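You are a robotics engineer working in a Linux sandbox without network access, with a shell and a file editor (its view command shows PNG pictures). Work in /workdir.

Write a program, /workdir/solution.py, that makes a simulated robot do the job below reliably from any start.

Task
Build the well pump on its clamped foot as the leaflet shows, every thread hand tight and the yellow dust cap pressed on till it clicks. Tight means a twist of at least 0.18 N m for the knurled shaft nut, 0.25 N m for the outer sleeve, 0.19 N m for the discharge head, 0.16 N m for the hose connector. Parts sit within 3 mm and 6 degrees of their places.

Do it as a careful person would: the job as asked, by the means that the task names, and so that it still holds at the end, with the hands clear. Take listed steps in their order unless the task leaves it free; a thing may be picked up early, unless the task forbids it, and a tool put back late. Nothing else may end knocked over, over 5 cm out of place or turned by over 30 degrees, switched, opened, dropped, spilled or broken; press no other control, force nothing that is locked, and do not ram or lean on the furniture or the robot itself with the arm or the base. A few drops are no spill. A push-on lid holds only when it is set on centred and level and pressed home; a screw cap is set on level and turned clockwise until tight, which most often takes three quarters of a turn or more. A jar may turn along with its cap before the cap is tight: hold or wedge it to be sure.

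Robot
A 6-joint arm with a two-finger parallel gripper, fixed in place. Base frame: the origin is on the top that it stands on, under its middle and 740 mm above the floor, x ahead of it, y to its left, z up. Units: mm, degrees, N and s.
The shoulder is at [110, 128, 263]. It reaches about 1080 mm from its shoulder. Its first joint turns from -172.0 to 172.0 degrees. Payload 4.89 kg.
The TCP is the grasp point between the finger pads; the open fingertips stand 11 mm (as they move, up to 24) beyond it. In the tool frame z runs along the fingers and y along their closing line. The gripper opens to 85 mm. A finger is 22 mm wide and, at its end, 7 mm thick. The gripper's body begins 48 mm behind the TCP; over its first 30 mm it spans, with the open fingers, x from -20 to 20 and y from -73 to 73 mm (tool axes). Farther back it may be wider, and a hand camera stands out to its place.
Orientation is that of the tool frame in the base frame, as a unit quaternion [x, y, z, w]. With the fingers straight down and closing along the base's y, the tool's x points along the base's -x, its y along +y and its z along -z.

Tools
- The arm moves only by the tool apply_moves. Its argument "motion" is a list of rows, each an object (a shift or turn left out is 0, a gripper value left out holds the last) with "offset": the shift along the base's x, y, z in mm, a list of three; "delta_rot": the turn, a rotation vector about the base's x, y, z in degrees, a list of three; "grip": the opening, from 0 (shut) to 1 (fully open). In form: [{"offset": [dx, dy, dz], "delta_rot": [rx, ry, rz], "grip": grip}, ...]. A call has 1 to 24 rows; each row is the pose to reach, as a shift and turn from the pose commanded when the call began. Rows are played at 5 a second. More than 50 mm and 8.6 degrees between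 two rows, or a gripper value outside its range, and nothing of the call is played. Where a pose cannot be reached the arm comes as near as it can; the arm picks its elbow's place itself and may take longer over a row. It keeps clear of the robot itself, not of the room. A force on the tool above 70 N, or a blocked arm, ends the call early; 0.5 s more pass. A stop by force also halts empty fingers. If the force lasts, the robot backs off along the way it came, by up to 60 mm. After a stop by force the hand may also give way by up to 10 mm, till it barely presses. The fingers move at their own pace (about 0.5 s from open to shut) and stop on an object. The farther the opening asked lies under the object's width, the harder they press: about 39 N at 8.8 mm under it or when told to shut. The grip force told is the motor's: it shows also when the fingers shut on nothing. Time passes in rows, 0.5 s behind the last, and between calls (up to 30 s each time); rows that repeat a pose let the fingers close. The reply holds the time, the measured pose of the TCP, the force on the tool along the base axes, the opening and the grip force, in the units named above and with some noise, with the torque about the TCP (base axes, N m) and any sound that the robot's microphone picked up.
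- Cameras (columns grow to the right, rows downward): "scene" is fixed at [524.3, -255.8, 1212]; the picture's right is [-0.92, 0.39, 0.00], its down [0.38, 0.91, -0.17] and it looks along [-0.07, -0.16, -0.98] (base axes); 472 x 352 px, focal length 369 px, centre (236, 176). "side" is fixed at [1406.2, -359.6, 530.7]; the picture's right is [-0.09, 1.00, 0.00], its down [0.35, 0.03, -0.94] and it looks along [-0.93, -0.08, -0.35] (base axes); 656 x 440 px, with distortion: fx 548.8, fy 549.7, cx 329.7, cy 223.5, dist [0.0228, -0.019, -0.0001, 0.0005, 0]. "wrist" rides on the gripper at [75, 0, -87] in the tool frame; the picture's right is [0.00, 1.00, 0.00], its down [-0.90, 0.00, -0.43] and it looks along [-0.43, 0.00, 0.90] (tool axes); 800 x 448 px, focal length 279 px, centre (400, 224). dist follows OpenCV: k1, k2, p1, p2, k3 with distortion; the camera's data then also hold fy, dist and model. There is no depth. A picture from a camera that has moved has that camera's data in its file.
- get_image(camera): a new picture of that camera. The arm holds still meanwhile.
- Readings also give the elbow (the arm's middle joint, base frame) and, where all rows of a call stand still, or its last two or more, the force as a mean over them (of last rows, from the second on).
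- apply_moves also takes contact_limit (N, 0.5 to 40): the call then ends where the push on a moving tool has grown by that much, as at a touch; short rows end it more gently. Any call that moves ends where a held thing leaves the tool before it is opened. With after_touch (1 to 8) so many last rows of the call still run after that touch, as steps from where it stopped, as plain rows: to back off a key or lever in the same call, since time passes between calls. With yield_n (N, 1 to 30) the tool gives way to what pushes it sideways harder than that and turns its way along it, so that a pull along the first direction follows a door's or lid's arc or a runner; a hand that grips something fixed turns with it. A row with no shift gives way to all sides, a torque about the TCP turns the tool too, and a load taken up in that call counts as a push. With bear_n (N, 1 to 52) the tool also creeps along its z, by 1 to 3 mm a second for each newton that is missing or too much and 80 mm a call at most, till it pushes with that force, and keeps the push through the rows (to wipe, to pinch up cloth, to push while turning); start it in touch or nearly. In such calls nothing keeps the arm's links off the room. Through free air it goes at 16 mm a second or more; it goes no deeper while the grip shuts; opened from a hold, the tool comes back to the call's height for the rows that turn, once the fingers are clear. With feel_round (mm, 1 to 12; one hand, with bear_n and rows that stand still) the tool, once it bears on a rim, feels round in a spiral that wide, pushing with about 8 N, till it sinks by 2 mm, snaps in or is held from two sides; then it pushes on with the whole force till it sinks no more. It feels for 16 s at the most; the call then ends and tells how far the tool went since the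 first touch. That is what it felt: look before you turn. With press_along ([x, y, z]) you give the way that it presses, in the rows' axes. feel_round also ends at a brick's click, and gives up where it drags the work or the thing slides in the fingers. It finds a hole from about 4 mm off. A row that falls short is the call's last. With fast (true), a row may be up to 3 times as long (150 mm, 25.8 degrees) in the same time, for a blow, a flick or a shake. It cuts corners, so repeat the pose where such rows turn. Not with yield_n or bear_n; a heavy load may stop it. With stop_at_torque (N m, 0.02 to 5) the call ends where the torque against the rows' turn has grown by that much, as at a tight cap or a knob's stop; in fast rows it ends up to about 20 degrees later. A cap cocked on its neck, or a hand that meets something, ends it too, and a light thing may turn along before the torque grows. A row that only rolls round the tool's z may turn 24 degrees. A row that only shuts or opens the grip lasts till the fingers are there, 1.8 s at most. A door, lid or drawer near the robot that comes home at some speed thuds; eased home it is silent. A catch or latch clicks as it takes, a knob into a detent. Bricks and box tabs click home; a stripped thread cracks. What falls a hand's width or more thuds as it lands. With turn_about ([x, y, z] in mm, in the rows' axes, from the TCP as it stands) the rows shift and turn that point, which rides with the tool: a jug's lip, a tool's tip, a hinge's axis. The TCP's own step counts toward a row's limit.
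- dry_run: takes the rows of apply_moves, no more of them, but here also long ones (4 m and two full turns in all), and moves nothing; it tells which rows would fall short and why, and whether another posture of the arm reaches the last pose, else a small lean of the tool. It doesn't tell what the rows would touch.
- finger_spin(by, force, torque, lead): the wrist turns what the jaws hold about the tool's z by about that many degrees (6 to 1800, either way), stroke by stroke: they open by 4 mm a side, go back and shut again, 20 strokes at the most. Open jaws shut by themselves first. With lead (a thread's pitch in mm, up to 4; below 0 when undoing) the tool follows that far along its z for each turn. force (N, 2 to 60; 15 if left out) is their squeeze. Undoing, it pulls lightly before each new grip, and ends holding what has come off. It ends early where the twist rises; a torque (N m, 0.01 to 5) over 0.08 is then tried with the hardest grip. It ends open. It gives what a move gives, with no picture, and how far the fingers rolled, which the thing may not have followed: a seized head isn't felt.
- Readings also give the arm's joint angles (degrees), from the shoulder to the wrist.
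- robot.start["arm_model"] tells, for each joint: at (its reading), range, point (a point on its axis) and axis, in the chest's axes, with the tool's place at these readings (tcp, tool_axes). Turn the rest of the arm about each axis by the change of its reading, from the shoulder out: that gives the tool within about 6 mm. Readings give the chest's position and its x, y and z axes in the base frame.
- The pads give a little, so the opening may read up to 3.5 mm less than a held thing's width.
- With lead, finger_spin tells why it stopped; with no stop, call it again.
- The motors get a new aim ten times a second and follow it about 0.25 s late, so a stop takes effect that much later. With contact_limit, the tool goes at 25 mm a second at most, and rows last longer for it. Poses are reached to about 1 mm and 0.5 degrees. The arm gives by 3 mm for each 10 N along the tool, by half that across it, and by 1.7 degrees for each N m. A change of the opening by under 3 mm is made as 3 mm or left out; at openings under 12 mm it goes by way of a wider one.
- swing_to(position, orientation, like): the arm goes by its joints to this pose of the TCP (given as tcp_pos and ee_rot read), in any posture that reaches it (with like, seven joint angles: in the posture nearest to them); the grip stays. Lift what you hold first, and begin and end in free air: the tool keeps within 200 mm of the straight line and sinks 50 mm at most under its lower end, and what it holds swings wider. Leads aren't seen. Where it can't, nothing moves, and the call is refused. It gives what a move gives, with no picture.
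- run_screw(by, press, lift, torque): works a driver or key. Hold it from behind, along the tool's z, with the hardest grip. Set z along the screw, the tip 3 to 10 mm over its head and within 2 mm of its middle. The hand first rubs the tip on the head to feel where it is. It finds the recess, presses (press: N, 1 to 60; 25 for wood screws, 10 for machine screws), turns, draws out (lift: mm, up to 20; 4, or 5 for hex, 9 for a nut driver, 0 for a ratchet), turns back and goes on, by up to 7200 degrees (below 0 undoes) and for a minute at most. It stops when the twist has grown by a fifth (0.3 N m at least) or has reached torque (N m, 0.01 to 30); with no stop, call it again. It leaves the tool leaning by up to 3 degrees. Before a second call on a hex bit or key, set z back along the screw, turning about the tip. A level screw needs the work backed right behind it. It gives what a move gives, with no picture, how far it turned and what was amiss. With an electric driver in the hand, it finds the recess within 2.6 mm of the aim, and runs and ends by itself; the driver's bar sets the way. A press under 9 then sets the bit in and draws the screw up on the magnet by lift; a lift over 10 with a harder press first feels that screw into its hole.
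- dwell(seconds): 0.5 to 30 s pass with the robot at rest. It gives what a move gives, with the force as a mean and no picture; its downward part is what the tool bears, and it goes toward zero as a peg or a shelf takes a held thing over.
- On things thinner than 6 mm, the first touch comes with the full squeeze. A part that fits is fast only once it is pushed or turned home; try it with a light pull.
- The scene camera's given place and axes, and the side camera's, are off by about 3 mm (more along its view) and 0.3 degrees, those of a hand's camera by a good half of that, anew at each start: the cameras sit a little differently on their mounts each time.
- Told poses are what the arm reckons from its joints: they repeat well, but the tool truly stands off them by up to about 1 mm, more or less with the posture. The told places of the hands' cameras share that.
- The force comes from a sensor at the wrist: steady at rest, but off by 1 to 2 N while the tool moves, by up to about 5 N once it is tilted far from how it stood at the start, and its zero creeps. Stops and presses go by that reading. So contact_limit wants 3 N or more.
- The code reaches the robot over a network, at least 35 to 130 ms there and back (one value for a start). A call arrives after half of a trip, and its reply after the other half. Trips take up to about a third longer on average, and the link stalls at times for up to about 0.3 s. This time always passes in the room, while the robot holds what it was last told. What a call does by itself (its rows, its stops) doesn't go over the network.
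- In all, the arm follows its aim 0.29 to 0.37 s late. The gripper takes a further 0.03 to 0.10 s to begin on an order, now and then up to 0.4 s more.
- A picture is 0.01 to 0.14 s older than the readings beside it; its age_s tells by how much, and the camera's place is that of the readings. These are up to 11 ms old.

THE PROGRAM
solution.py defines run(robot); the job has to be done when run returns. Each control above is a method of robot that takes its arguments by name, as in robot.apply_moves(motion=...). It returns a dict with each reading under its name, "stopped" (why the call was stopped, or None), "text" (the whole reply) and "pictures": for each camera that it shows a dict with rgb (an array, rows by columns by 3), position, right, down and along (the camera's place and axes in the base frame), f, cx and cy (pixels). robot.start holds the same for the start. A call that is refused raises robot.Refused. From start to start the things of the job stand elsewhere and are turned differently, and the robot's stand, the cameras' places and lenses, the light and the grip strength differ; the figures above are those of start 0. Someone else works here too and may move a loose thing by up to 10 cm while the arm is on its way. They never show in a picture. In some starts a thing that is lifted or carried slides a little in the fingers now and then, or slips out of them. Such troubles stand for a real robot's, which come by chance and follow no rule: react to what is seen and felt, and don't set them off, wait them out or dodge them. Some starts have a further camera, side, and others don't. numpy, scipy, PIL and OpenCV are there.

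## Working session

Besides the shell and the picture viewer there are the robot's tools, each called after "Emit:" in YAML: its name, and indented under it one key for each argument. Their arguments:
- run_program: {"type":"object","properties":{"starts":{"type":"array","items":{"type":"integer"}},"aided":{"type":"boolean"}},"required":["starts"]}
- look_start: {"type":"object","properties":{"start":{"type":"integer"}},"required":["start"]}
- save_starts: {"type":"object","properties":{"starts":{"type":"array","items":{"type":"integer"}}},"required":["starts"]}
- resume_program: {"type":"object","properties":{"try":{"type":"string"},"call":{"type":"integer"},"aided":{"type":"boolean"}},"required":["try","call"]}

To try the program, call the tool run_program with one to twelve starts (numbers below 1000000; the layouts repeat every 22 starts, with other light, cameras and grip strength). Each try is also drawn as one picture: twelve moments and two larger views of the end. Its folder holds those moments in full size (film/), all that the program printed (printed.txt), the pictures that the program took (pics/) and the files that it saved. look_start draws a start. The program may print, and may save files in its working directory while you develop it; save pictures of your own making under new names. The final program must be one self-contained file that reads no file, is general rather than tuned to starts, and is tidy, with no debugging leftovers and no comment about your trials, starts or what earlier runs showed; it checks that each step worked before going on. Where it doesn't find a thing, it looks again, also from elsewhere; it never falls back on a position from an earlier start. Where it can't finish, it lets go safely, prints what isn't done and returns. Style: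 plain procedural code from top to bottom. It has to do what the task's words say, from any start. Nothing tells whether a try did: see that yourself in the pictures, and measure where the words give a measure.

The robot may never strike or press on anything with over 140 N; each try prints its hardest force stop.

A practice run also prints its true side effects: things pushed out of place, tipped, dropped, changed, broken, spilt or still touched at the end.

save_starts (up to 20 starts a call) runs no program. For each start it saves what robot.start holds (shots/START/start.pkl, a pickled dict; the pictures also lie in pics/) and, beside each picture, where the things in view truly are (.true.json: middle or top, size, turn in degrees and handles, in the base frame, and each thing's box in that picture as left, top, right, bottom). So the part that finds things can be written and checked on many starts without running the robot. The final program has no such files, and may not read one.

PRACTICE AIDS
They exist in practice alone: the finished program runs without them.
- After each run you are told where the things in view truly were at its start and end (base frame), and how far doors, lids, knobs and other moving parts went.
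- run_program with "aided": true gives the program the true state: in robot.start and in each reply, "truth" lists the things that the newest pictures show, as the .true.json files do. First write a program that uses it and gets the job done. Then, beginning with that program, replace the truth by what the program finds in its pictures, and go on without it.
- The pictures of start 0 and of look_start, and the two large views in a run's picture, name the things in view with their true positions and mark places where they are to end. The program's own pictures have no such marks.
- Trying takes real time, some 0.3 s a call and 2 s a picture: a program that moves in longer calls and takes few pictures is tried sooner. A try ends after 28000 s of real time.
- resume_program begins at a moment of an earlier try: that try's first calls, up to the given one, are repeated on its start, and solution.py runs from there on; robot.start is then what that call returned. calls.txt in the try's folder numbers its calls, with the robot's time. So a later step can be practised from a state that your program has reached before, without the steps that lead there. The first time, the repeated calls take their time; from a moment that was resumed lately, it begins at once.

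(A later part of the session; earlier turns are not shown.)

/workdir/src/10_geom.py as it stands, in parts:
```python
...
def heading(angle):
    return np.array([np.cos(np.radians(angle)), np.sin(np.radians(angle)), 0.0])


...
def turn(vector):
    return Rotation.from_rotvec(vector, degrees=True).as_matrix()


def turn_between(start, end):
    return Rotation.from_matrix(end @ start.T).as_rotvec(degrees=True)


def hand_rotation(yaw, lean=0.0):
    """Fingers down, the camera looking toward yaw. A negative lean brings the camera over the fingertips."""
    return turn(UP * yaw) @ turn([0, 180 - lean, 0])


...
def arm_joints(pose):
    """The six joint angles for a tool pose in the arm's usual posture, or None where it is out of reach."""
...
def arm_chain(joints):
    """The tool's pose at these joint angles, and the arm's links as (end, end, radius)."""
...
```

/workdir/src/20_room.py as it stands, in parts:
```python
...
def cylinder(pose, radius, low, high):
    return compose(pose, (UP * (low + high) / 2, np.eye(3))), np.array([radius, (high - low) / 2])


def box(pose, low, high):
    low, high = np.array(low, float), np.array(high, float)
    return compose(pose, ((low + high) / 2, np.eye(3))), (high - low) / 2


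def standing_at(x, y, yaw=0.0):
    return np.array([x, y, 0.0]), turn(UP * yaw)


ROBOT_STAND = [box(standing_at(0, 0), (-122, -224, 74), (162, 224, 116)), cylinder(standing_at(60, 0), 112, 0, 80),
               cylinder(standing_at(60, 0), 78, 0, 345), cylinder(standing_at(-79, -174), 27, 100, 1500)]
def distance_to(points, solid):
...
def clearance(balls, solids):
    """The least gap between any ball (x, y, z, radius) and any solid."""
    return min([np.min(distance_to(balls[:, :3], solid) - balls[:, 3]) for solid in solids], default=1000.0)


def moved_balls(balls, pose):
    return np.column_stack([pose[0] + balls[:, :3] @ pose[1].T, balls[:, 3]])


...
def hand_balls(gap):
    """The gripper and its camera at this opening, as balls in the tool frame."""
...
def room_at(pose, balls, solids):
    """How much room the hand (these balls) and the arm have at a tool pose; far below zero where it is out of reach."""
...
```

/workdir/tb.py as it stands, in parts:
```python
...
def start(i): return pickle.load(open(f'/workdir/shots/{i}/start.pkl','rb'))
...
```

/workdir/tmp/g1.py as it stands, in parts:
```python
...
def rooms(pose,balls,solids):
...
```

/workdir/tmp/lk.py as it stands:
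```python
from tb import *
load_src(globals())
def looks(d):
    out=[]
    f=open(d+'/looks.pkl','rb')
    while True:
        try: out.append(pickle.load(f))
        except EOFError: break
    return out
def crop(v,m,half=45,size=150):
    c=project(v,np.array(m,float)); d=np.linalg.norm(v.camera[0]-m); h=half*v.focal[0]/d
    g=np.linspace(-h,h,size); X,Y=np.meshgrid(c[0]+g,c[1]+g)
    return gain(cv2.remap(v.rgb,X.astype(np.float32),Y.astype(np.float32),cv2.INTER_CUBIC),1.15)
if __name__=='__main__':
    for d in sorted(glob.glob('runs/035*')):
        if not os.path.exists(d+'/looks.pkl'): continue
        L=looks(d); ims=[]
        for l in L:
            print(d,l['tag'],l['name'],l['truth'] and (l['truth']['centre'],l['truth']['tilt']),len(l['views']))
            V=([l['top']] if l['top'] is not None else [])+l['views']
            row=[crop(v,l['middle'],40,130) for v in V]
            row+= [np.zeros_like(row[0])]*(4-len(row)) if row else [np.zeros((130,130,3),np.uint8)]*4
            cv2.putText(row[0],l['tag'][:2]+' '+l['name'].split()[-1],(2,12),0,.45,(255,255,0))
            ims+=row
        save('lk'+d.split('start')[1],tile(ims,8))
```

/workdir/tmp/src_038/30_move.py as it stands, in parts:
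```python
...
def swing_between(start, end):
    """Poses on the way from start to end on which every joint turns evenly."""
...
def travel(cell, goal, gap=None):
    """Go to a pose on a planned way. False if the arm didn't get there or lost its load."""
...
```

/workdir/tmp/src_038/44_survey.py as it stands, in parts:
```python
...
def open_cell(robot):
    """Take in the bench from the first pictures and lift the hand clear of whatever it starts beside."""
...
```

```bash
cd /workdir && cat > tmp/h1.py <<'E'
import sys; sys.path.insert(0,'tmp')
from g1 import *
def detail(pose,gap=41):
    j=arm_joints(pose); L=arm_chain(j)[1]
    print('j',j.round(1))
    for k,l in enumerate(L):
        pts=np.linspace(l[0],l[1],40)
        print(k,np.round(l[0]),np.round(l[1]),l[2],'axis dist to stand',[round(float(distance_to(pts,s).min()),1) for s in ROBOT_STAND])
    h=moved_balls(hand_balls(gap),pose); print('hand',[round(clearance(h,[s]),1) for s in ROBOT_STAND])
    print(rooms(pose,hand_balls(gap),ROBOT_STAND))
detail((np.array([42.2,-371.6,80.5]),hand_rotation(0,-10)))
detail((np.array([111.85,-314.02,135.39]),hand_rotation(210,-3)))
E
python3 tmp/h1.py; ls runs/039_start122 runs/039_start122/film; python3 - <<'E'
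import pickle
d=pickle.load(open('/workdir/shots/0/start.pkl','rb')) if __import__('os').path.exists('/workdir/shots/0/start.pkl') else None
print(d.keys()); print(d['arm_model'])
E
```

```text
j [-107.4   13.5  144.3  160.7   99.5 -107.6]
0 [192. -41. 263.] [ 162. -136.  676.] 62 axis dist to stand [150.0, 184.8, 60.0, 217.2]
1 [ 162. -136.  676.] [  50. -100.  676.] 58 axis dist to stand [560.3, 596.3, 332.1, 121.1]
2 [ 30. -94. 676.] [ -14. -236.  314.] 44 axis dist to stand [198.0, 270.1, 145.0, 53.8]
3 [ -14. -236.  314.] [ 114. -276.  314.] 48 axis dist to stand [198.0, 270.1, 169.6, 63.1]
4 [ 118. -262.  313.] [  84. -372.  319.] 46 axis dist to stand [200.4, 280.5, 190.4, 189.2]
5 [  87. -372.  334.] [  69. -372.  230.] 44 axis dist to stand [186.6, 300.0, 293.7, 219.6]
hand [np.float64(86.8), np.float64(204.5), np.float64(226.1), np.float64(152.4)]
{'hand': (np.float64(86.8), 0), 'wr': (np.float64(15.1), 3), 'long': (np.float64(9.8), 3), 'floor': np.float64(97.5), 'self': np.float64(54.7), 'j': array([-107.,   13.,  144.,  161.,  100., -108.])}
j [-107.2   -7.3  148.1  138.6   88.    42.7]
0 [192. -41. 263.] [208.  11. 685.] 62 axis dist to stand [150.0, 184.8, 60.0, 274.7]
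1 [208.  11. 685.] [ 95.  46. 685.] 58 axis dist to stand [568.6, 604.6, 339.6, 253.3]
2 [ 76.  52. 685.] [   3. -185.  381.] 44 axis dist to stand [264.9, 311.9, 112.6, 55.3]
3 [   3. -185.  381.] [ 131. -225.  381.] 48 axis dist to stand [264.9, 311.9, 121.3, 55.3]
4 [ 135. -211.  381.] [ 101. -320.  377.] 46 axis dist to stand [264.7, 321.5, 150.0, 188.2]
5 [ 100. -321.  392.] [ 105. -318.  287.] 44 axis dist to stand [195.3, 294.4, 243.2, 204.6]
hand [np.float64(58.9), np.float64(173.9), np.float64(176.0), np.float64(143.2)]
{'hand': (np.float64(58.9), 0), 'wr': (np.float64(7.3), 3), 'long': (np.float64(11.3), 3), 'floor': np.float64(153.6), 'self': np.float64(54.7), 'j': array([-107.,   -7.,  148.,  139.,   88.,   43.])}
runs/039_start122:
calls.txt
film
film.png
pics
printed.txt
solution.py

runs/039_start122/film:
00_0s.png
01_20s.png
02_32s.png
03_52s.png
04_79s.png
05_104s.png
06_131s.png
07_146s.png
08_172s.png
09_206s.png
10_229s.png
11_263s.png
dict_keys(['stopped', 'text', 't', 'tcp_pos', 'ee_rot', 'contact_force', 'ft_torque', 'finger_gap', 'finger_force', 'joint angles', 'elbow', 'chest position', 'chest axes', 'pictures', 'arm_model'])
{'at': [-21.45, 7.45, 0.0, 93.93, 101.4, 90.01, -21.42], 'range': [[-170.0, 170.0], [-95.0, 112.0], [0.0, 0.0], [2.0, 164.0], [-66.0, 273.0], [-170.0, 170.0], [-175.0, 175.0]], 'point': [[60.0, 0.0, 0.0], [110.5, 128.4, 0.0], [110.5, 128.4, 0.0], [113.8, -13.6, 421.5], [471.5, -154.2, 344.1], [518.0, -36.0, 344.1], [611.1, -72.6, 244.2]], 'axis': [[0.0, 0.0, 1.0], [0.3657, 0.9307, 0.0], [0.0, 0.0, 0.0], [0.3657, 0.9307, 0.0], [-0.3657, -0.9307, 0.0], [-0.9307, 0.3657, -0.0004], [0.0003, -0.0003, -1.0]], 'slides': [False, False, False, False, False, False, False], 'tcp': [611.1, -72.6, 102.1], 'tool_axes': [[-1.0, 0.0006, -0.0003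], [0.0006, 1.0, -0.0003], [0.0003, -0.0003, -1.0]]}
```

```bash
cd /workdir && cat > ex/dry.py <<'E'

def run(robot):
    import pickle
    cell=open_cell(robot)
    cell.scenery=[]
    rng=np.random.default_rng(1); out=[]
    home=(np.array([200.,-450.,400.]),hand_rotation(-60,-10))
    print(travel(cell,home,60)); print(cell.reply['text'])
    while len(out)<900:
        pose=(rng.uniform([-200,-520,20],[330,-200,380]),hand_rotation(rng.uniform(0,360),rng.choice([0,0,-10,-25,rng.uniform(-50,50)])))
        j=arm_joints(pose)
        if j is None: continue
        r=room_at(pose,hand_balls(60),ROBOT_STAND)
        if not -12<r<25: continue
        way=swing_between(cell.aim,pose)
        way=[way[int(k)] for k in np.linspace(0,len(way)-1,7)[1:]]
        rows=[{"offset":(p-cell.aim[0]).tolist(),"delta_rot":turn_between(cell.aim[1],a).tolist()} for p,a in way]
        try: rep=robot.dry_run(motion=rows)
        except robot.Refused as e: rep={'text':'REFUSED '+str(e)}
        if len(out)<6: print(round(r,1),{k:v for k,v in rep.items() if k!='pictures'})
        out.append((way,rep['text']))
    pickle.dump(out,open('dry.pkl','wb'))
    print(' '*10)
E
./mk < ex/dry.py
```

```text
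(no output)
```

Emit:
run_program:
  starts: [122]

```text
start 122: the program ran to its end; ended at 67 s after 903 calls; force stops 0; side effects: none; picture: runs/040_start122/film.png
truly, at the start (base frame, mm): strainer ring middle [120.0, -292.0, 11.0], turned -65.0 degrees; stage impeller middle [30.0, -464.0, 5.0], turned 179.0 degrees; diffuser bowl middle [202.0, -463.0, 10.0], turned -75.0 degrees; stage impeller middle [212.0, -709.0, 5.0], turned -65.0 degrees; diffuser bowl middle [186.0, -784.0, 10.0], turned 177.0 degrees; stage impeller middle [-52.0, -684.0, 5.0], turned -71.0 degrees; diffuser bowl middle [174.0, -577.0, 10.0], turned -83.0 degrees; stage impeller middle [-2.0, -857.0, 5.0], turned -46.0 degrees; diffuser bowl middle [304.0, -694.0, 10.0], turned -83.0 degrees; bearing spider middle [18.0, -737.0, 6.0], turned 173.0 degrees; shaft bush middle [123.0, -710.0, 9.0], turned 97.0 degrees; valve poppet middle [291.0, -207.0, 17.0], turned 134.0 degrees; knurled shaft nut middle [136.0, -486.0, 5.0], turned 158.0 degrees; outer sleeve middle [-70.0, -364.0, 30.0], turned -168.0 degrees; discharge head middle [273.0, -335.0, 18.0], turned -154.0 degrees; hose connector middle [3.0, -541.0, 16.0], turned -167.0 degrees
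truly, at the end (base frame, mm): strainer ring middle [120.0, -292.0, 11.0], turned -65.0 degrees; stage impeller middle [30.0, -464.0, 5.0], turned 179.0 degrees; diffuser bowl middle [202.0, -463.0, 10.0], turned -75.0 degrees; stage impeller middle [212.0, -709.0, 5.0], turned -65.0 degrees; diffuser bowl middle [186.0, -784.0, 10.0], turned 177.0 degrees; stage impeller middle [-52.0, -684.0, 5.0], turned -71.0 degrees; diffuser bowl middle [174.0, -577.0, 10.0], turned -83.0 degrees; stage impeller middle [-2.0, -857.0, 5.0], turned -46.0 degrees; diffuser bowl middle [304.0, -694.0, 10.0], turned -83.0 degrees; bearing spider middle [18.0, -737.0, 6.0], turned 173.0 degrees; shaft bush middle [123.0, -710.0, 9.0], turned 97.0 degrees; valve poppet middle [291.0, -207.0, 17.0], turned 134.0 degrees; knurled shaft nut middle [136.0, -486.0, 5.0], turned 158.0 degrees; outer sleeve middle [-70.0, -364.0, 30.0], turned -168.0 degrees; discharge head middle [273.0, -335.0, 18.0], turned -154.0 degrees; hose connector middle [3.0, -541.0, 16.0], turned -167.0 degrees
the tool turned by [-14.0, -5.0, 0.0] degrees about the base axes)'}
-9.3 {'stopped': None, 'text': "would fall short: row 3, 4, 5, 6 (row 3: the arm would meet the robot's body; short by 31.0 mm and 6.0 degrees; no clear posture reaches the last pose from here; it does with the tool turned by [-3.0, -15.0, -2.0] degrees about the base axes)", 'would fall short': "row 3, 4, 5, 6 (row 3: the arm would meet the robot's body; short by 31.0 mm and 6.0 degrees; no clear posture reaches the last pose from here; it does with the tool turned by [-3.0, -15.0, -2.0] degrees about the base axes)"}
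-6.8 {'stopped': None, 'text': "would fall short: row 3, 4, 5, 6 (row 3: the arm would meet the robot's body; short by 43.0 mm and 1.0 degrees; no clear posture reaches the last pose from here; it does with the tool turned by [-4.0, -15.0, 0.0] degrees about the base axes)", 'would fall short': "row 3, 4, 5, 6 (row 3: the arm would meet the robot's body; short by 43.0 mm and 1.0 degrees; no clear posture reaches the last pose from here; it does with the tool turned by [-4.0, -15.0, 0.0] degrees about the base axes)"}
-1.2 {'stopped': None, 'text': "would fall short: row 6 (row 6: the arm would meet the robot's body; short by 26.0 mm and 4.0 degrees; no clear posture reaches the last pose from here; it does with the tool turned by [-9.0, 11.0, 5.0] degrees about the base axes)", 'would fall short': "row 6 (row 6: the arm would meet the robot's body; short by 26.0 mm and 4.0 degrees; no clear posture reaches the last pose from here; it does with the tool turned by [-9.0, 11.0, 5.0] degrees about the base axes)"}
-3.8 {'stopped': None, 'text': "would fall short: row 2, 3, 4, 5, 6 (row 2: the arm would meet the robot's body; short by 14.0 mm and 2.0 degrees; another posture of the arm reaches the last pose)", 'would fall short': "row 2, 3, 4, 5, 6 (row 2: the arm would meet the robot's body; short by 14.0 mm and 2.0 degrees; another posture of the arm reaches the last pose)"}
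6.6 {'stopped': None, 'text': "would fall short: row 6 (row 6: the arm would meet the robot's body; short by 8.0 mm and 3.0 degrees; no clear posture reaches the last pose from here; it does with the tool turned by [-14.0, 4.0, 0.0] degrees about the base axes)", 'would fall short': "row 6 (row 6: the arm would meet the robot's body; short by 8.0 mm and 3.0 degrees; no clear posture reaches the last pose from here; it does with the tool turned by [-14.0, 4.0, 0.0] degrees about the base axes)"}
```

```bash
cd /workdir && cat > tmp/h2.py <<'E'
import sys,re,collections; sys.path.insert(0,'tmp')
from g1 import *
D=pickle.load(open('runs/040_start122/dry.pkl','rb'))
print(collections.Counter(re.sub(r'[-\d.,]+ ?','',t)[:110] for w,t in D).most_common(8))
rows=[]
def feats(pose):
    j=arm_joints(pose)
    if j is None: return None
    L=arm_chain(j)[1]; f={}
    P=[np.linspace(l[0],l[1],40) for l in L]
    for k in range(6):
        for s,S in enumerate(ROBOT_STAND):
            if k==0 and s<3: continue
            f['L%d-S%d'%(k,s)]=distance_to(P[k],S).min()
    h=moved_balls(hand_balls(60),pose)
    for s,S in enumerate(ROBOT_STAND): f['H-S%d'%s]=clearance(h,[S])
    for k in (0,1,2):
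        for m in (3,4,5):
            if (k,m)!=(2,3): f['L%d-L%d'%(k,m)]=np.linalg.norm(P[k][:,None]-P[m][None],axis=2).min()
        f['L%d-H'%k]=(np.linalg.norm(P[k][:,None]-h[None,:,:3],axis=2)-h[:,3]).min()
    f['L3-H']=(np.linalg.norm(P[3][:,None]-h[None,:,:3],axis=2)-h[:,3]).min()
    f['L4-cam']=(np.linalg.norm(P[4][:,None]-h[None,h[:,3]==20,:3],axis=2)-20).min()
    return f
for way,t in D:
    m=re.search(r'row (\d+): (.*?); short by ([\d.]+) mm and ([\d.]+)',t)
    bad=int(m.group(1))-1 if m else 6
    for k in range(min(bad+1,6)):
        f=feats(way[k])
        if f: rows.append((k==bad,f,way[k],m.groups() if k==bad else None))
pickle.dump(rows,open('tmp/dryrows.pkl','wb'))
ok=[r for r in rows if not r[0]]; no=[r for r in rows if r[0]]
print(len(ok),len(no))
for key in ok[0][1]:
    v=np.sort([r[1][key] for r in ok]); w=np.array([r[1][key] for r in no])
    if v[0]<130: print(key,v[[0,1,3,8,20]].round(1),'bad under min',(w<v[0]).sum())
E
python3 tmp/h2.py
```

```text
[('every row is in reach', 506), ("would fall short: row (row : the arm would meet the robot's body; short by mm and degrees; no clear posture re", 245), ("would fall short: row (row : the arm would meet the robot's body; short by mm and degrees; another posture of ", 110), ('would fall short: row (row : joint at its end (is at the shoulder); short by mm and degrees; another posture o', 33), ('would fall short: row (row : joint at its end (is at the shoulder); short by mm and degrees; no clear posture ', 6)]
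4387 394
L1-S3 [57.9 59.1 63.  68.9 74. ] bad under min 1
L2-S0 [ 66.4  75.6  89.8 115.  156.9] bad under min 0
L2-S1 [122.5 146.4 165.8 205.4 228.4] bad under min 0
L2-S2 [50.6 50.7 52.9 55.2 61.6] bad under min 0
L2-S3 [33.5 36.3 36.4 37.2 40.8] bad under min 78
L3-S0 [ 66.4  75.6  89.8 115.  156.9] bad under min 0
L3-S1 [122.5 146.4 165.8 205.4 228.4] bad under min 0
L3-S2 [50.7 53.2 53.7 60.  68.9] bad under min 0
L3-S3 [47.5 49.  49.5 51.7 53.4] bad under min 71
L4-S0 [ 61.2  67.7  82.8 114.8 157.1] bad under min 0
L4-S2 [ 92.6  94.4  95.9 102.9 107.5] bad under min 0
L5-S0 [ 89.1  91.6 101.9 112.8 129.3] bad under min 0
L5-S3 [ 98.  114.6 133.  155.2 168.8] bad under min 0
H-S0 [-10.4  -8.4  -5.7  -3.    5. ] bad under min 0
H-S1 [ 85.8  90.8 105.3 112.5 118.3] bad under min 0
H-S2 [ 67.9  81.4  89.   98.4 111.4] bad under min 0
H-S3 [-2.2 16.9 20.4 52.7 82.2] bad under min 0
L0-H [122.7 123.4 142.4 149.3 164.6] bad under min 1
L2-H [ 66.   69.1  86.3  97.7 101.2] bad under min 0
L3-H [66.  69.1 83.3 94.7 98.1] bad under min 0
L4-cam [118. 118. 118. 118. 118.] bad under min 0
```

```bash
cd /workdir && cat > tmp/h3.py <<'E'
import sys,re,collections; sys.path.insert(0,'tmp')
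from g1 import *
rows=pickle.load(open('tmp/dryrows.pkl','rb'))
img=np.full((800,1600,3),255,np.uint8)
M=np.array([-79,-174,0.])
for bad,f,pose,m in sorted(rows,key=lambda r:r[0]):
    if bad and 'body' not in m[1]: continue
    j=arm_joints(pose); L=arm_chain(j)[1]; a,l=heading(j[0]),heading(j[0]+90)
    for k,ref in enumerate((L[2][1],L[2][0])):
        if k==1 and f['L3-S3']<65: continue
        d=M-ref; u,v=d@a,d@l
        p=(int(400+k*800+2*u),int(300-2*v))
        if k*800<p[0]<k*800+800: cv2.circle(img,p,2,(0,0,255) if bad else (0,150,0),-1)
for k in (0,1):
    for g in range(-200,201,20):
        cv2.line(img,(400+k*800+2*g,0),(400+k*800+2*g,800),(200,200,200) if g%100 else (100,100,100),1)
        cv2.line(img,(k*800,300-2*g),(k*800+800,300-2*g),(200,200,200) if g%100 else (100,100,100),1)
cv2.imwrite('tmp/keep.png',img)
E
python3 tmp/h3.py
```

```text
(no output)
```

View /workdir/tmp/keep.png

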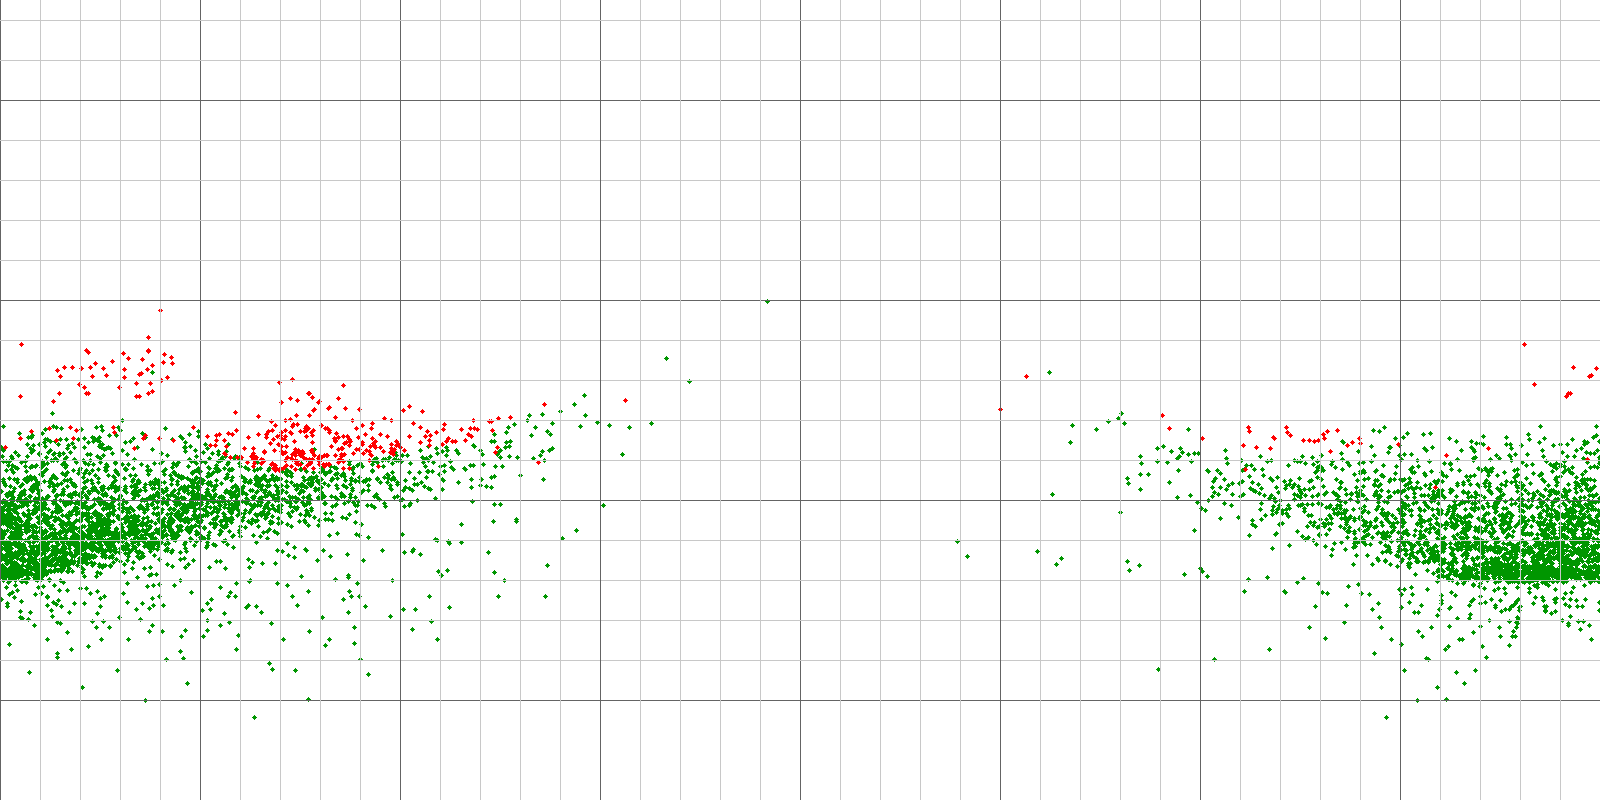

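View /workdir/runs/039_start122/film/06_131s.png

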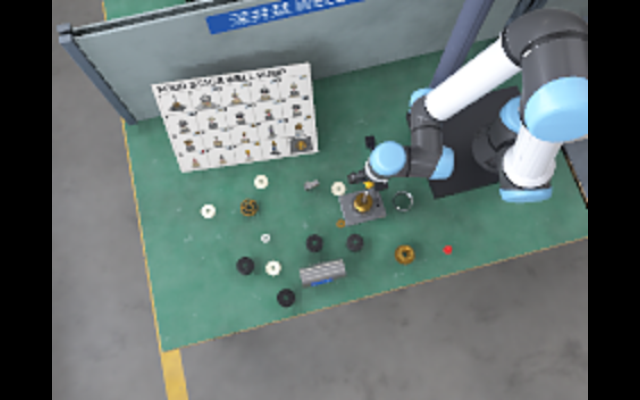

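```bash
cd /workdir && cat > tmp/h4.py <<'E'
import sys,re,collections; sys.path.insert(0,'tmp')
from g1 import *
rows=[r for r in pickle.load(open('tmp/dryrows.pkl','rb')) if not r[0] or 'body' in r[3][1]]
J=np.array([arm_joints(r[2]) for r in rows]); bad=np.array([r[0] for r in rows])
L=[arm_chain(j)[1] for j in J]
knee=np.array([l[2][0] for l in L]); end=np.array([l[2][1] for l in L]); left=np.array([heading(j[0]+90) for j in J])
fore=(end-knee)/392
def seg(a,b,M):
    a=a[:,:2];b=b[:,:2];d=b-a;t=np.clip(((M-a)*d).sum(1)/np.maximum((d*d).sum(1),1e-6),0,1); return np.linalg.norm(a+d*t[:,None]-M,axis=1)
def model(x,free):
    M=x[:2] if free else np.array([-79,-174.])
    return np.min([seg(knee+left*x[2],end+left*x[2],M)-x[3], seg(end+fore*x[6]+left*x[4],end+134*left,M)-x[5], seg(knee+left*x[7],knee+138*left,M)-x[8]],axis=0)
from scipy.optimize import differential_evolution
for free in (0,1):
    def loss(x):
        g=model(x,free); return np.sum(np.logaddexp(0,np.where(bad,g,-g)/1.0).clip(0,8))
    r=differential_evolution(loss,[(-140,-30),(-260,-120),(-1,1),(30,110),(-50,30),(40,120),(-90,20),(-30,30),(40,120)],seed=0,maxiter=120,popsize=12,tol=1e-4)
    g=model(r.x,free); print(free,r.fun,r.x.round(1),'wrong',((g>0)&bad).sum(),((g<0)&~bad).sum(),'worst',np.sort(g[bad])[-12:].round(1),np.sort(g[~bad])[:5].round(1))
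E
python3 tmp/h4.py
```

```text
0 333.37940952226853 [-107.3 -169.9    1.    67.8   30.   115.2  -49.3  -11.1   56.9] wrong 48 29 worst [ 10.   10.2  13.6  16.5  18.1  21.9  26.9  27.6  36.1  46.6  56.2 128.6] [-6.3 -3.5 -3.5 -3.4 -3.3]
1 218.77710492066586 [ -82.2 -143.4    1.    81.2   22.9  120.   -86.    30.   120. ] wrong 36 30 worst [  4.4   4.5   4.7   4.9   6.6  11.   21.3  21.7  23.8  28.5  41.3 100. ] [-6.1 -4.9 -2.4 -2.4 -2.4]
```

```bash
cd /workdir && cat > tmp/h5.py <<'E'
import sys,re,collections; sys.path.insert(0,'tmp')
from g1 import *
rows=[r for r in pickle.load(open('tmp/dryrows.pkl','rb')) if not r[0] or 'body' in r[3][1]]
rows=[r for r in rows if r[0] or min(r[1]['L2-S3'],r[1]['L3-S3'],r[1]['L1-S3'])<85]
J=np.array([arm_joints(r[2]) for r in rows]); bad=np.array([r[0] for r in rows]); print(len(rows),bad.sum())
L=[arm_chain(j)[1] for j in J]
knee=np.array([l[2][0] for l in L]); end=np.array([l[2][1] for l in L]); left=np.array([heading(j[0]+90) for j in J])
fore=(end-knee)/392
T=np.linspace(0,1,25)[None,:,None]
def seg(a,b,x,n=1):
    P=a[:,None,:2]+(b-a)[:,None,:2]*T[:,::n]
    return np.linalg.norm(np.maximum(np.abs(P-x[:2])-x[2:4],0),axis=2).min(1)
def model(x):
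    return np.array([seg(knee,end,x)-x[4], seg(end+left*x[5],end+134*left,x,6)-x[6], seg(knee,knee+138*left,x,6)-x[7], seg(end-fore*x[8],end,x,4)-x[9]])
from scipy.optimize import differential_evolution
def loss(x):
    g=model(x).min(0); return np.sum(np.logaddexp(0,np.where(bad,g,-g)/1.0).clip(0,8))
r=differential_evolution(loss,[(-140,-30),(-260,-100),(0,50),(0,70),(20,90),(-50,30),(20,90),(30,120),(0,200),(20,90)],seed=0,maxiter=150,popsize=10,tol=1e-4)
G=model(r.x);g=G.min(0); print(r.fun,r.x.round(1),'wrong',((g>0)&bad).sum(),((g<0)&~bad).sum(),'worst',np.sort(g[bad])[-12:].round(1),np.sort(g[~bad])[:5].round(1))
for k in np.argsort(-g*bad)[:10]: print(G[:,k].round(),rows[k][2][0].round(),J[k].round(),rows[k][3][2:],{a:round(float(b)) for a,b in rows[k][1].items() if b<75})
E
time python3 tmp/h5.py
```

```text
2342 355
290.923124669084 [-102.6 -168.7   50.    37.1   30.     2.2   32.5   30.    46.9   49. ] wrong 46 39 worst [  7.6   8.7   8.9  10.5  12.2  20.8  22.9  28.5  30.9  32.9  51.8 103.1] [-5.4 -4.9 -3.6 -3.3 -3.2]
[122. 120. 513. 103.] [ 183. -234.  224.] [-126.  -60.  154.   93.   65.   88.] ('15.0', '7.0') {}
[ 52. 277.  52. 232.] [-156. -476.   23.] [-114.   48.   93.  104.  124.  144.] ('63.0', '249.0') {}
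[ 33. 310.  33. 258.] [-196. -490.   92.] [-119.   46.   82.   87.  121.  149.] ('83.0', '278.0') {'L2-S3': 68}
[ 31. 161.  75. 107.] [  70. -308.  229.] [-104.   11.  113.   75.  102.  170.] ('20.0', '165.0') {'L2-S3': 67}
[ 48.  46. 362.  29.] [ 124. -335.  222.] [-116.  -32.  155.  143.   74.  141.] ('42.0', '311.0') {'L2-S2': 68, 'L3-S2': 68}
[ 42.  41. 264.  23.] [ 117. -361.  201.] [-107.  -17.  155.  162.   84.  166.] ('35.0', '276.0') {'L2-S2': 68, 'L3-S2': 69}
[ 21. 198.  32. 150.] [  34. -444.  104.] [-106.   26.  111.  109.   98.  164.] ('16.0', '89.0') {'L2-S3': 58}
[ 31.  31. 217.  12.] [ 106. -331.  148.] [-109.  -10.  153.  152.   86.  159.] ('44.0', '271.0') {'L2-S3': 63, 'L3-S3': 63}
[29. 29. 38. 11.] [ 100. -291.   32.] [-109.   19.  158.  176.   90.  130.] ('53.0', '26.0') {'L2-S3': 62, 'L3-S3': 62, 'H-S0': 15}
[ 9. 86. 25. 50.] [  95. -364.   35.] [-109.   24.  130.  130.   86.    9.] ('9.0', '2.0') {'L1-S3': 74, 'L2-S3': 47}
real	1m23.603s
user	1m24.093s
sys	0m0.133s
```

```bash
cd /workdir && cat > tmp/h6.py <<'E'
import sys,re,collections; sys.path.insert(0,'tmp')
from g1 import *
D=pickle.load(open('runs/040_start122/dry.pkl','rb'))
B=[]
for way,t in D:
    m=re.search(r'row (\d+): (.*?); short by ([\d.]+) mm and ([\d.]+)',t)
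    if not m or 'body' not in m.group(2) or int(m.group(1))<2: continue
    k=int(m.group(1))-1; a,b=way[k-1],way[k]; d=np.linalg.norm(b[0]-a[0]); s=float(m.group(3))/d
    ang=np.linalg.norm(turn_between(a[1],b[1]))
    if s>1 or abs(s*ang-float(m.group(4)))>2.5: continue
    pose=(b[0]+(a[0]-b[0])*s,turn(turn_between(a[1],b[1])*(1-s))@a[1])
    j=arm_joints(pose)
    if j is not None: B.append(j)
print(len(B)); pickle.dump(B,open('tmp/bound.pkl','wb'))
img=np.full((700,1500,3),255,np.uint8); M=np.array([-79,-174,0.])
for g in range(-300,201,20):
    cv2.line(img,(1000+3*g,0),(1000+3*g,700),(200,200,200) if g%100 else (100,100,100),1)
    cv2.line(img,(0,100-5*g//2*2),(1500,100-5*g//2*2),(200,200,200) if g%100 else (100,100,100),1)
for j in B:
    L=arm_chain(j)[1]; a,l=heading(j[0]),heading(j[0]+90); d=M-L[2][1]
    c=np.clip((j[0]+120)/20,0,1)
    cv2.circle(img,(int(1000+3*(d@a)),int(100-5*(d@l))),3,(int(255*c),0,int(255-255*c)),-1)
cv2.imwrite('tmp/keep.png',img)
from scipy.optimize import least_squares
L=[arm_chain(j)[1] for j in B]
knee=np.array([l[2][0] for l in L]); end=np.array([l[2][1] for l in L]); left=np.array([heading(j[0]+90) for j in B]); fore=(end-knee)/392
def seg(a,b,M):
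    a=a[:,:2];b=b[:,:2];d=b-a;t=np.clip(((M-a)*d).sum(1)/np.maximum((d*d).sum(1),1e-6),0,1); return np.linalg.norm(a+d*t[:,None]-M,axis=1)
def g(x): return np.min([seg(knee,end,x[:2])-x[2],seg(end+left*x[4],end+134*left,x[:2])-x[3]],axis=0)
for x0 in ([-79,-174,66,85,0],[-90,-210,66,85,0],[-90,-210,66,70,-15]):
    r=least_squares(g,x0,loss='cauchy',f_scale=1.5); print(r.x.round(1),r.cost,np.percentile(r.fun,[2,10,50,90,98]).round(1))
E
python3 tmp/h6.py
```

```text
329
[ -12.6 -248.     1.8  134.2  152. ] 485.66149785840975 [-8.6 -2.   0.3 10.1 30.4]
[ -36.9 -242.2   12.8  112.4   85.5] 290.4349896885214 [-11.5  -3.9  -0.    1.2   4.8]
[ -36.9 -242.2   12.8  112.4   85.5] 290.4349896470412 [-11.5  -3.9  -0.    1.2   4.8]
```

View /workdir/tmp/keep.png

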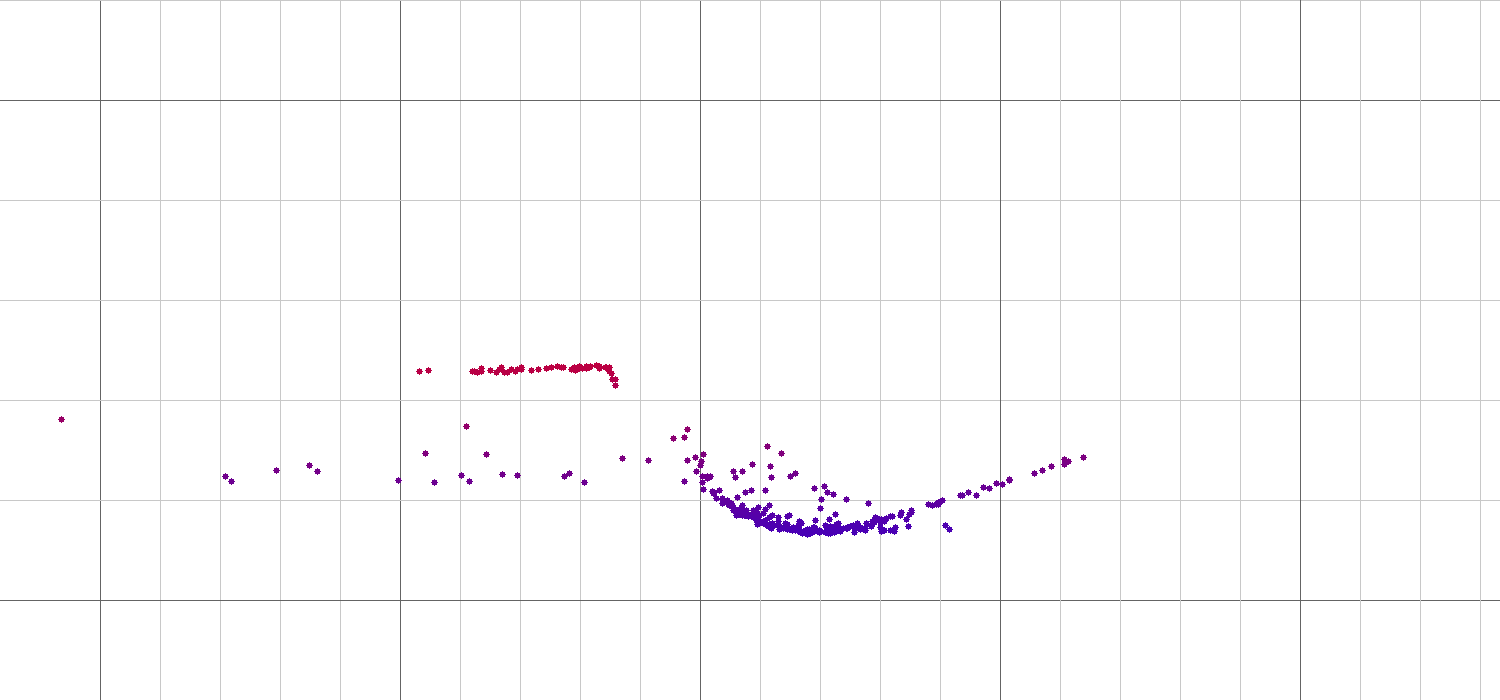

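```bash
cd /workdir && cat > tmp/h7.py <<'E'
import sys,re,collections; sys.path.insert(0,'tmp')
from g1 import *
B=pickle.load(open('tmp/bound.pkl','rb'))
from scipy.optimize import least_squares, differential_evolution
L=[arm_chain(j)[1] for j in B]
knee=np.array([l[2][0] for l in L]); end=np.array([l[2][1] for l in L]); left=np.array([heading(j[0]+90) for j in B]); fore=(end-knee)/392
T=np.linspace(0,1,60)[None,:,None]
def seg(a,b,x,n=1):
    P=a[:,None,:2]+(b-a)[:,None,:2]*T[:,::n]; d=np.abs(P-x[:2])-x[2:4]
    return (np.linalg.norm(np.maximum(d,0),axis=2)+np.minimum(d.max(2),0)).min(1)
def G(x): return np.array([seg(knee,end,x)-x[4],seg(end+left*x[5],end+134*left,x,20)-x[6],seg(knee+left*x[7],knee+138*left,x,20)-x[8]])
def loss(x): return np.log1p((G(x).min(0)/1.5)**2).sum()
for seed in (0,1):
    r=differential_evolution(loss,[(-140,-30),(-280,-100),(0,50),(0,90),(0,70),(-50,30),(10,90),(-40,40),(10,120)],seed=seed,maxiter=250,popsize=12,tol=1e-4)
    g=G(r.x); print(r.x.round(1),r.fun,np.percentile(g.min(0),[0,2,10,50,90,98,100]).round(1),np.bincount(g.argmin(0)))
B=np.array(B)
a=np.array([heading(j[0]) for j in B]); d=np.array([-79,-174,0])-end; u=(d*a).sum(1); v=(d*left).sum(1)
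for k in np.where(u<-110)[0][::3]: print(B[k].round(),u[k].round(),v[k].round(),knee[k].round(),end[k].round())
E
time python3 tmp/h7.py
```

```text
[-104.6 -172.9   48.4   67.4    5.8   30.    76.4    7.5   73.8] 249.77742136302413 [-33.5 -13.2  -3.   -0.    1.9   5.7  59. ] [ 47 259  23]
[ -69.7 -152.3   11.8   87.1    7.7   30.    78.4   37.7  104.2] 248.96172352779178 [-34.1 -13.1  -3.1  -0.    1.8   5.6  46.5] [ 47 260  22]
[-115.   -4.  104.   90.   92.  -14.] -138.0 -54.0 [ 74.  30. 687.] [ -88. -322.  622.]
[-115.    1.  101.   88.   86.    2.] -175.0 -54.0 [ 57.  -8. 688.] [-102. -356.  603.]
[-114.    4.  112.   99.   92.  -13.] -165.0 -54.0 [ 49. -25. 687.] [ -98. -347.  519.]
[-115.    1.  104.   89.   90.   -9.] -170.0 -54.0 [ 57.  -6. 688.] [-100. -351.  588.]
[-109.   23.  121.  117.  104.  -26.] -189.0 -77.0 [   8. -156.  655.] [ -66. -377.  340.]
[-115.    4.  110.  101.   89.   -5.] -173.0 -54.0 [ 48. -27. 687.] [-101. -354.  530.]
[-115.   -4.  109.   99.   92.   31.] -132.0 -53.0 [ 73.  29. 687.] [ -85. -316.  591.]
[-110.   20.  131.  150.   90.  -26.] -126.0 -72.0 [  11. -136.  663.] [ -54. -317.  321.]
[-115.   -2.  104.   94.   82.   15.] -154.0 -54.0 [ 65.  11. 688.] [ -94. -336.  602.]
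[-115.   -4.  109.  100.   92.   56.] -134.0 -53.0 [ 72.  25. 687.] [ -87. -318.  586.]
[-112.   31.   97.  100.   85. -134.] -313.0 -64.0 [ -22. -203.  627.] [-137. -488.  384.]
[-109.   18.  111.  116.   76. -130.] -227.0 -74.0 [  16. -126.  666.] [ -83. -413.  419.]
[-115.    4.  103.   98.   81.   19.] -191.0 -54.0 [ 47. -29. 687.] [-109. -370.  571.]
[-115.   -1.  106.   88.  102.  -30.] -156.0 -54.0 [ 62.   5. 688.] [ -95. -339.  582.]
[-115.   -3.  111.  103.   93.  -68.] -136.0 -53.0 [ 68.  18. 688.] [ -88. -320.  566.]
[-115.   -5.  106.   94.   89.    8.] -130.0 -54.0 [ 76.  35. 686.] [ -84. -315.  610.]
[-109.   22.  123.  144.   90.   81.] -177.0 -76.0 [   9. -152.  657.] [ -63. -366.  336.]
[-115.   -1.  109.  100.   89.   14.] -147.0 -53.0 [ 65.  10. 688.] [ -92. -330.  573.]
[-115.    1.  110.  101.   93.  -15.] -159.0 -54.0 [ 56.  -9. 688.] [ -97. -341.  548.]
[-115.   -1.  108.   91.   95.  -20.] -151.0 -54.0 [ 63.   7. 688.] [ -93. -334.  573.]
[-115.    3.  106.   90.   74.    7.] -176.0 -54.0 [ 51. -20. 687.] [-103. -356.  557.]
[-115.   -4.  104.   94.   88.   19.] -139.0 -54.0 [ 73.  28. 687.] [ -88. -323.  618.]
[-115.   -3.  108.   93.   84.    6.] -143.0 -54.0 [ 68.  17. 688.] [ -90. -326.  583.]
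real	1m42.925s
user	1m43.865s
sys	0m0.047s
```

View /workdir/runs/039_start122/film.png

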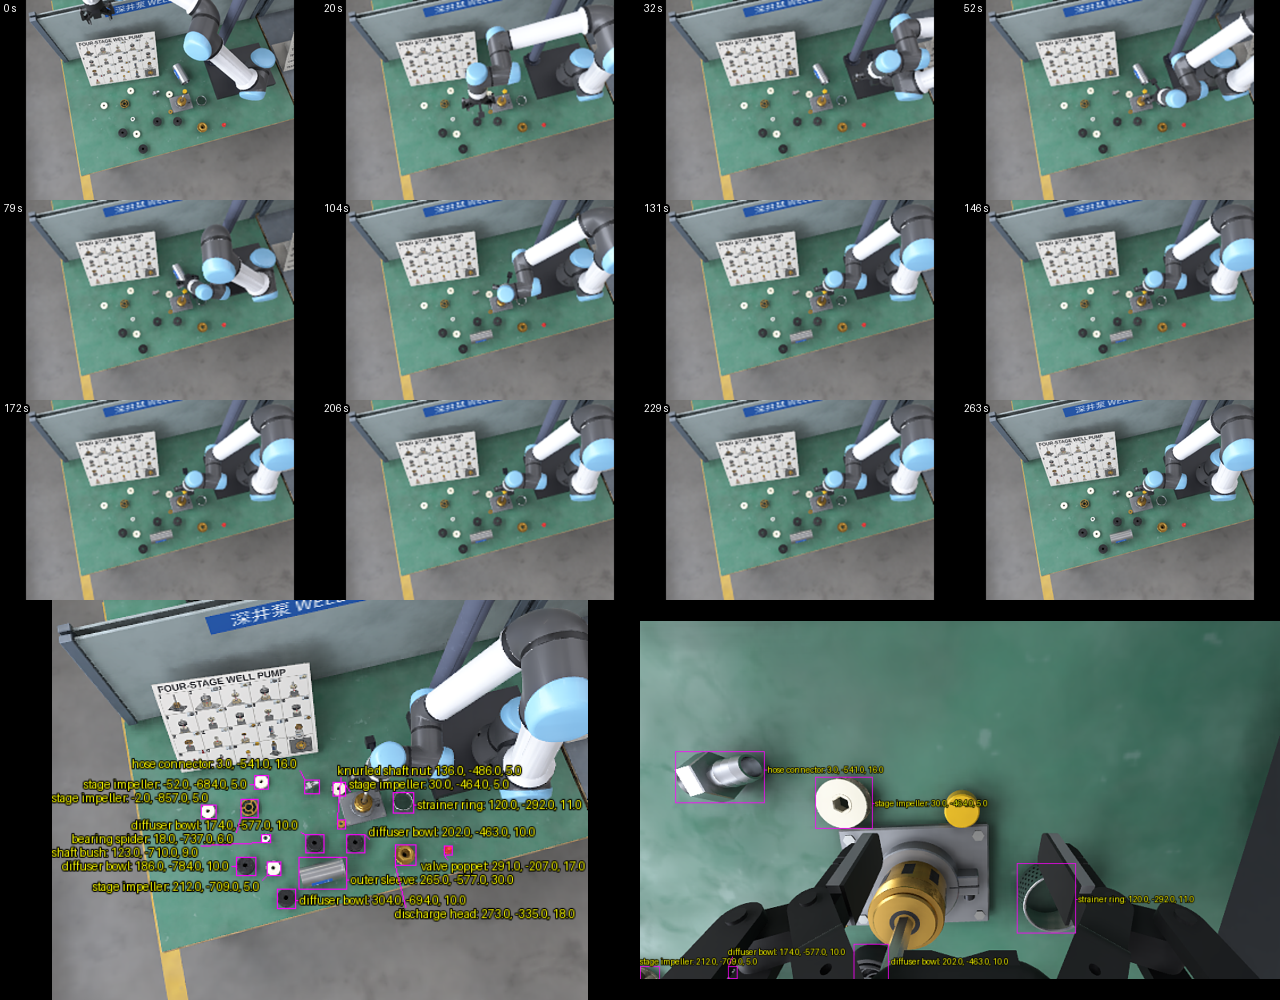

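```bash
cd /workdir && cat > tmp/h8.py <<'E'
import sys,re,collections; sys.path.insert(0,'tmp')
from g1 import *
B=pickle.load(open('tmp/bound.pkl','rb'))
from scipy.optimize import least_squares, differential_evolution
L=[arm_chain(j)[1] for j in B]
P=np.array([np.vstack([np.column_stack([np.linspace(l[k][0],l[k][1],n),np.full(n,l[k][2])]) for k,n in ((1,3),(2,14),(3,3))]) for l in L])
Q=P.reshape(-1,4)
def G(x):
    S=[box(standing_at(0,0),(-125,x[1],100),(x[0],x[4],x[2])),cylinder(standing_at(-79,-174),x[3],100,1500)]
    return np.array([(distance_to(Q[:,:3],s)-Q[:,3]-5).reshape(len(L),-1).min(1) for s in S])
def loss(x): return np.log1p((G(x).min(0)/1.5)**2).sum()
for seed in (0,):
    r=differential_evolution(loss,[(-90,-30),(-280,-180),(200,700),(0,40),(-175,-120)],seed=seed,maxiter=100,popsize=12,tol=1e-4)
    g=G(r.x); print(r.x.round(1),r.fun,np.percentile(g.min(0),[0,2,10,50,90,98,100]).round(1),np.bincount(g.argmin(0)))
g=g.min(0)
for k in list(np.argsort(g)[:30:3])+list(np.argsort(-g)[:10]): print(g[k].round(1),np.round(B[k]),L[k][2][0].round(),L[k][2][1].round())
E
time python3 tmp/h8.py
```

```text
[ -44.  -183.   479.4   36.2 -120. ] 758.8400982822483 [-31.8 -31.2 -30.2  -2.5   1.3   1.7  71.2] [  1 328]
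-31.8 [-115.   -1.  109.  100.   89.   14.] [ 65.  10. 688.] [ -92. -330.  573.]
-31.3 [-115.   -4.  105.   90.   90.   -7.] [ 71.  25. 687.] [ -90. -325.  613.]
-31.2 [-115.    0.  100.   86.   87.   -3.] [ 58.  -3. 688.] [-102. -353.  616.]
-31.1 [-115.   -2.  109.  100.   89.   13.] [ 67.  16. 688.] [ -89. -325.  574.]
-31.0 [-115.   -4.  101.   84.   94.   52.] [ 74.  30. 687.] [ -89. -324.  640.]
-30.9 [-115.   -4.  104.   84.   95.  -20.] [ 73.  29. 687.] [ -88. -321.  618.]
-30.7 [-115.    1.  110.  101.   93.  -15.] [ 56.  -9. 688.] [ -97. -341.  548.]
-30.7 [-115.    3.  113.   98.   95.  -18.] [ 52. -18. 688.] [ -95. -339.  517.]
-30.7 [-114.    2.  109.   99.   84.    8.] [ 52. -17. 688.] [ -99. -349.  546.]
-30.6 [-115.   -4.  104.   94.   88.   19.] [ 73.  28. 687.] [ -88. -323.  618.]
71.2 [-124.  -57.  152.   93.   66.   82.] [258. 295. 496.] [ 41. -29. 463.]
1.9 [-106.  -14.  117.   98.   93.   -9.] [ 88.  99. 675.] [ -17. -268.  588.]
1.8 [-106.  -17.  112.   90.   93.  -29.] [ 93. 117. 670.] [ -13. -259.  633.]
1.8 [-106.  -16.  110.   88.   93.  -52.] [ 92. 116. 671.] [ -13. -261.  643.]
1.7 [-106.  -11.  128.   93.   90.   -0.] [ 82.  78. 680.] [ -13. -258.  501.]
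1.7 [-106.  -13.  120.  102.   92.  -50.] [ 87.  95. 676.] [ -16. -266.  566.]
1.7 [-106.  -16.  116.   96.   93.  -17.] [ 92. 113. 671.] [ -13. -258.  602.]
1.7 [-106.  -15.  110.   90.   93.  -56.] [ 90. 105. 674.] [ -18. -271.  639.]
1.6 [-106.  -17.  119.   85.   89.   -4.] [ 93. 117. 670.] [ -11. -252.  586.]
1.6 [-106.  -17.  109.   87.   93.  -17.] [ 93. 118. 670.] [ -13. -259.  653.]
real	0m3.104s
user	0m3.496s
sys	0m0.091s
```

```bash
cd /workdir && cat > tmp/h9.py <<'E'
import sys,re,collections; sys.path.insert(0,'tmp')
from g1 import *
B=pickle.load(open('tmp/bound.pkl','rb'))
from scipy.optimize import differential_evolution
rows=[r for r in pickle.load(open('tmp/dryrows.pkl','rb')) if not r[0]]
OK=[arm_joints(r[2]) for r in rows if min(r[1]['L2-S3'],r[1]['L3-S3'],r[1]['L1-S3'])<75]
def pts(J):
    L=[arm_chain(j)[1] for j in J]
    return [np.array([np.linspace(l[k][0],l[k][1],n) for l in L]) for k,n in ((1,2),(2,20),(3,2))]
PB,PO=pts(B),pts(OK)
def G(x,P):
    s=box(standing_at(0,0),(-140,x[1],0),(x[0],x[2],1500))
    return np.array([distance_to(p.reshape(-1,3),s).reshape(len(p),-1).min(1)-r for p,r in zip(P,x[3:])])
def loss(x):
    g=G(x,PB).min(0); return np.log1p((g/2)**2).sum()+np.maximum(g-1,0).clip(0,10).sum()+0.3*np.maximum(-G(x,PO).min(0),0).clip(0,10).sum()
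r=differential_evolution(loss,[(-120,-30),(-280,-180),(-175,-60),(30,140),(0,60),(30,120)],seed=0,maxiter=100,popsize=12,tol=1e-4)
g=G(r.x,PB); print(r.x.round(1),r.fun,np.percentile(g.min(0),[0,2,10,50,90,98,100]).round(1),np.bincount(g.argmin(0)),np.sort(G(r.x,PO).min(0))[[0,3,10,30,60]].round(1),len(OK))
E
time python3 tmp/h9.py
```

```text
[ -98.1 -224.4  -60.8  128.7   50.5   91.3] 439.28084930458476 [-34.8 -13.4  -4.3  -0.2   1.1   4.4  50.9] [ 22  43 264] [-75.7 -49.3 -27.4 -11.4  -3.5] 1271
real	0m25.567s
user	0m25.248s
sys	0m0.087s
```

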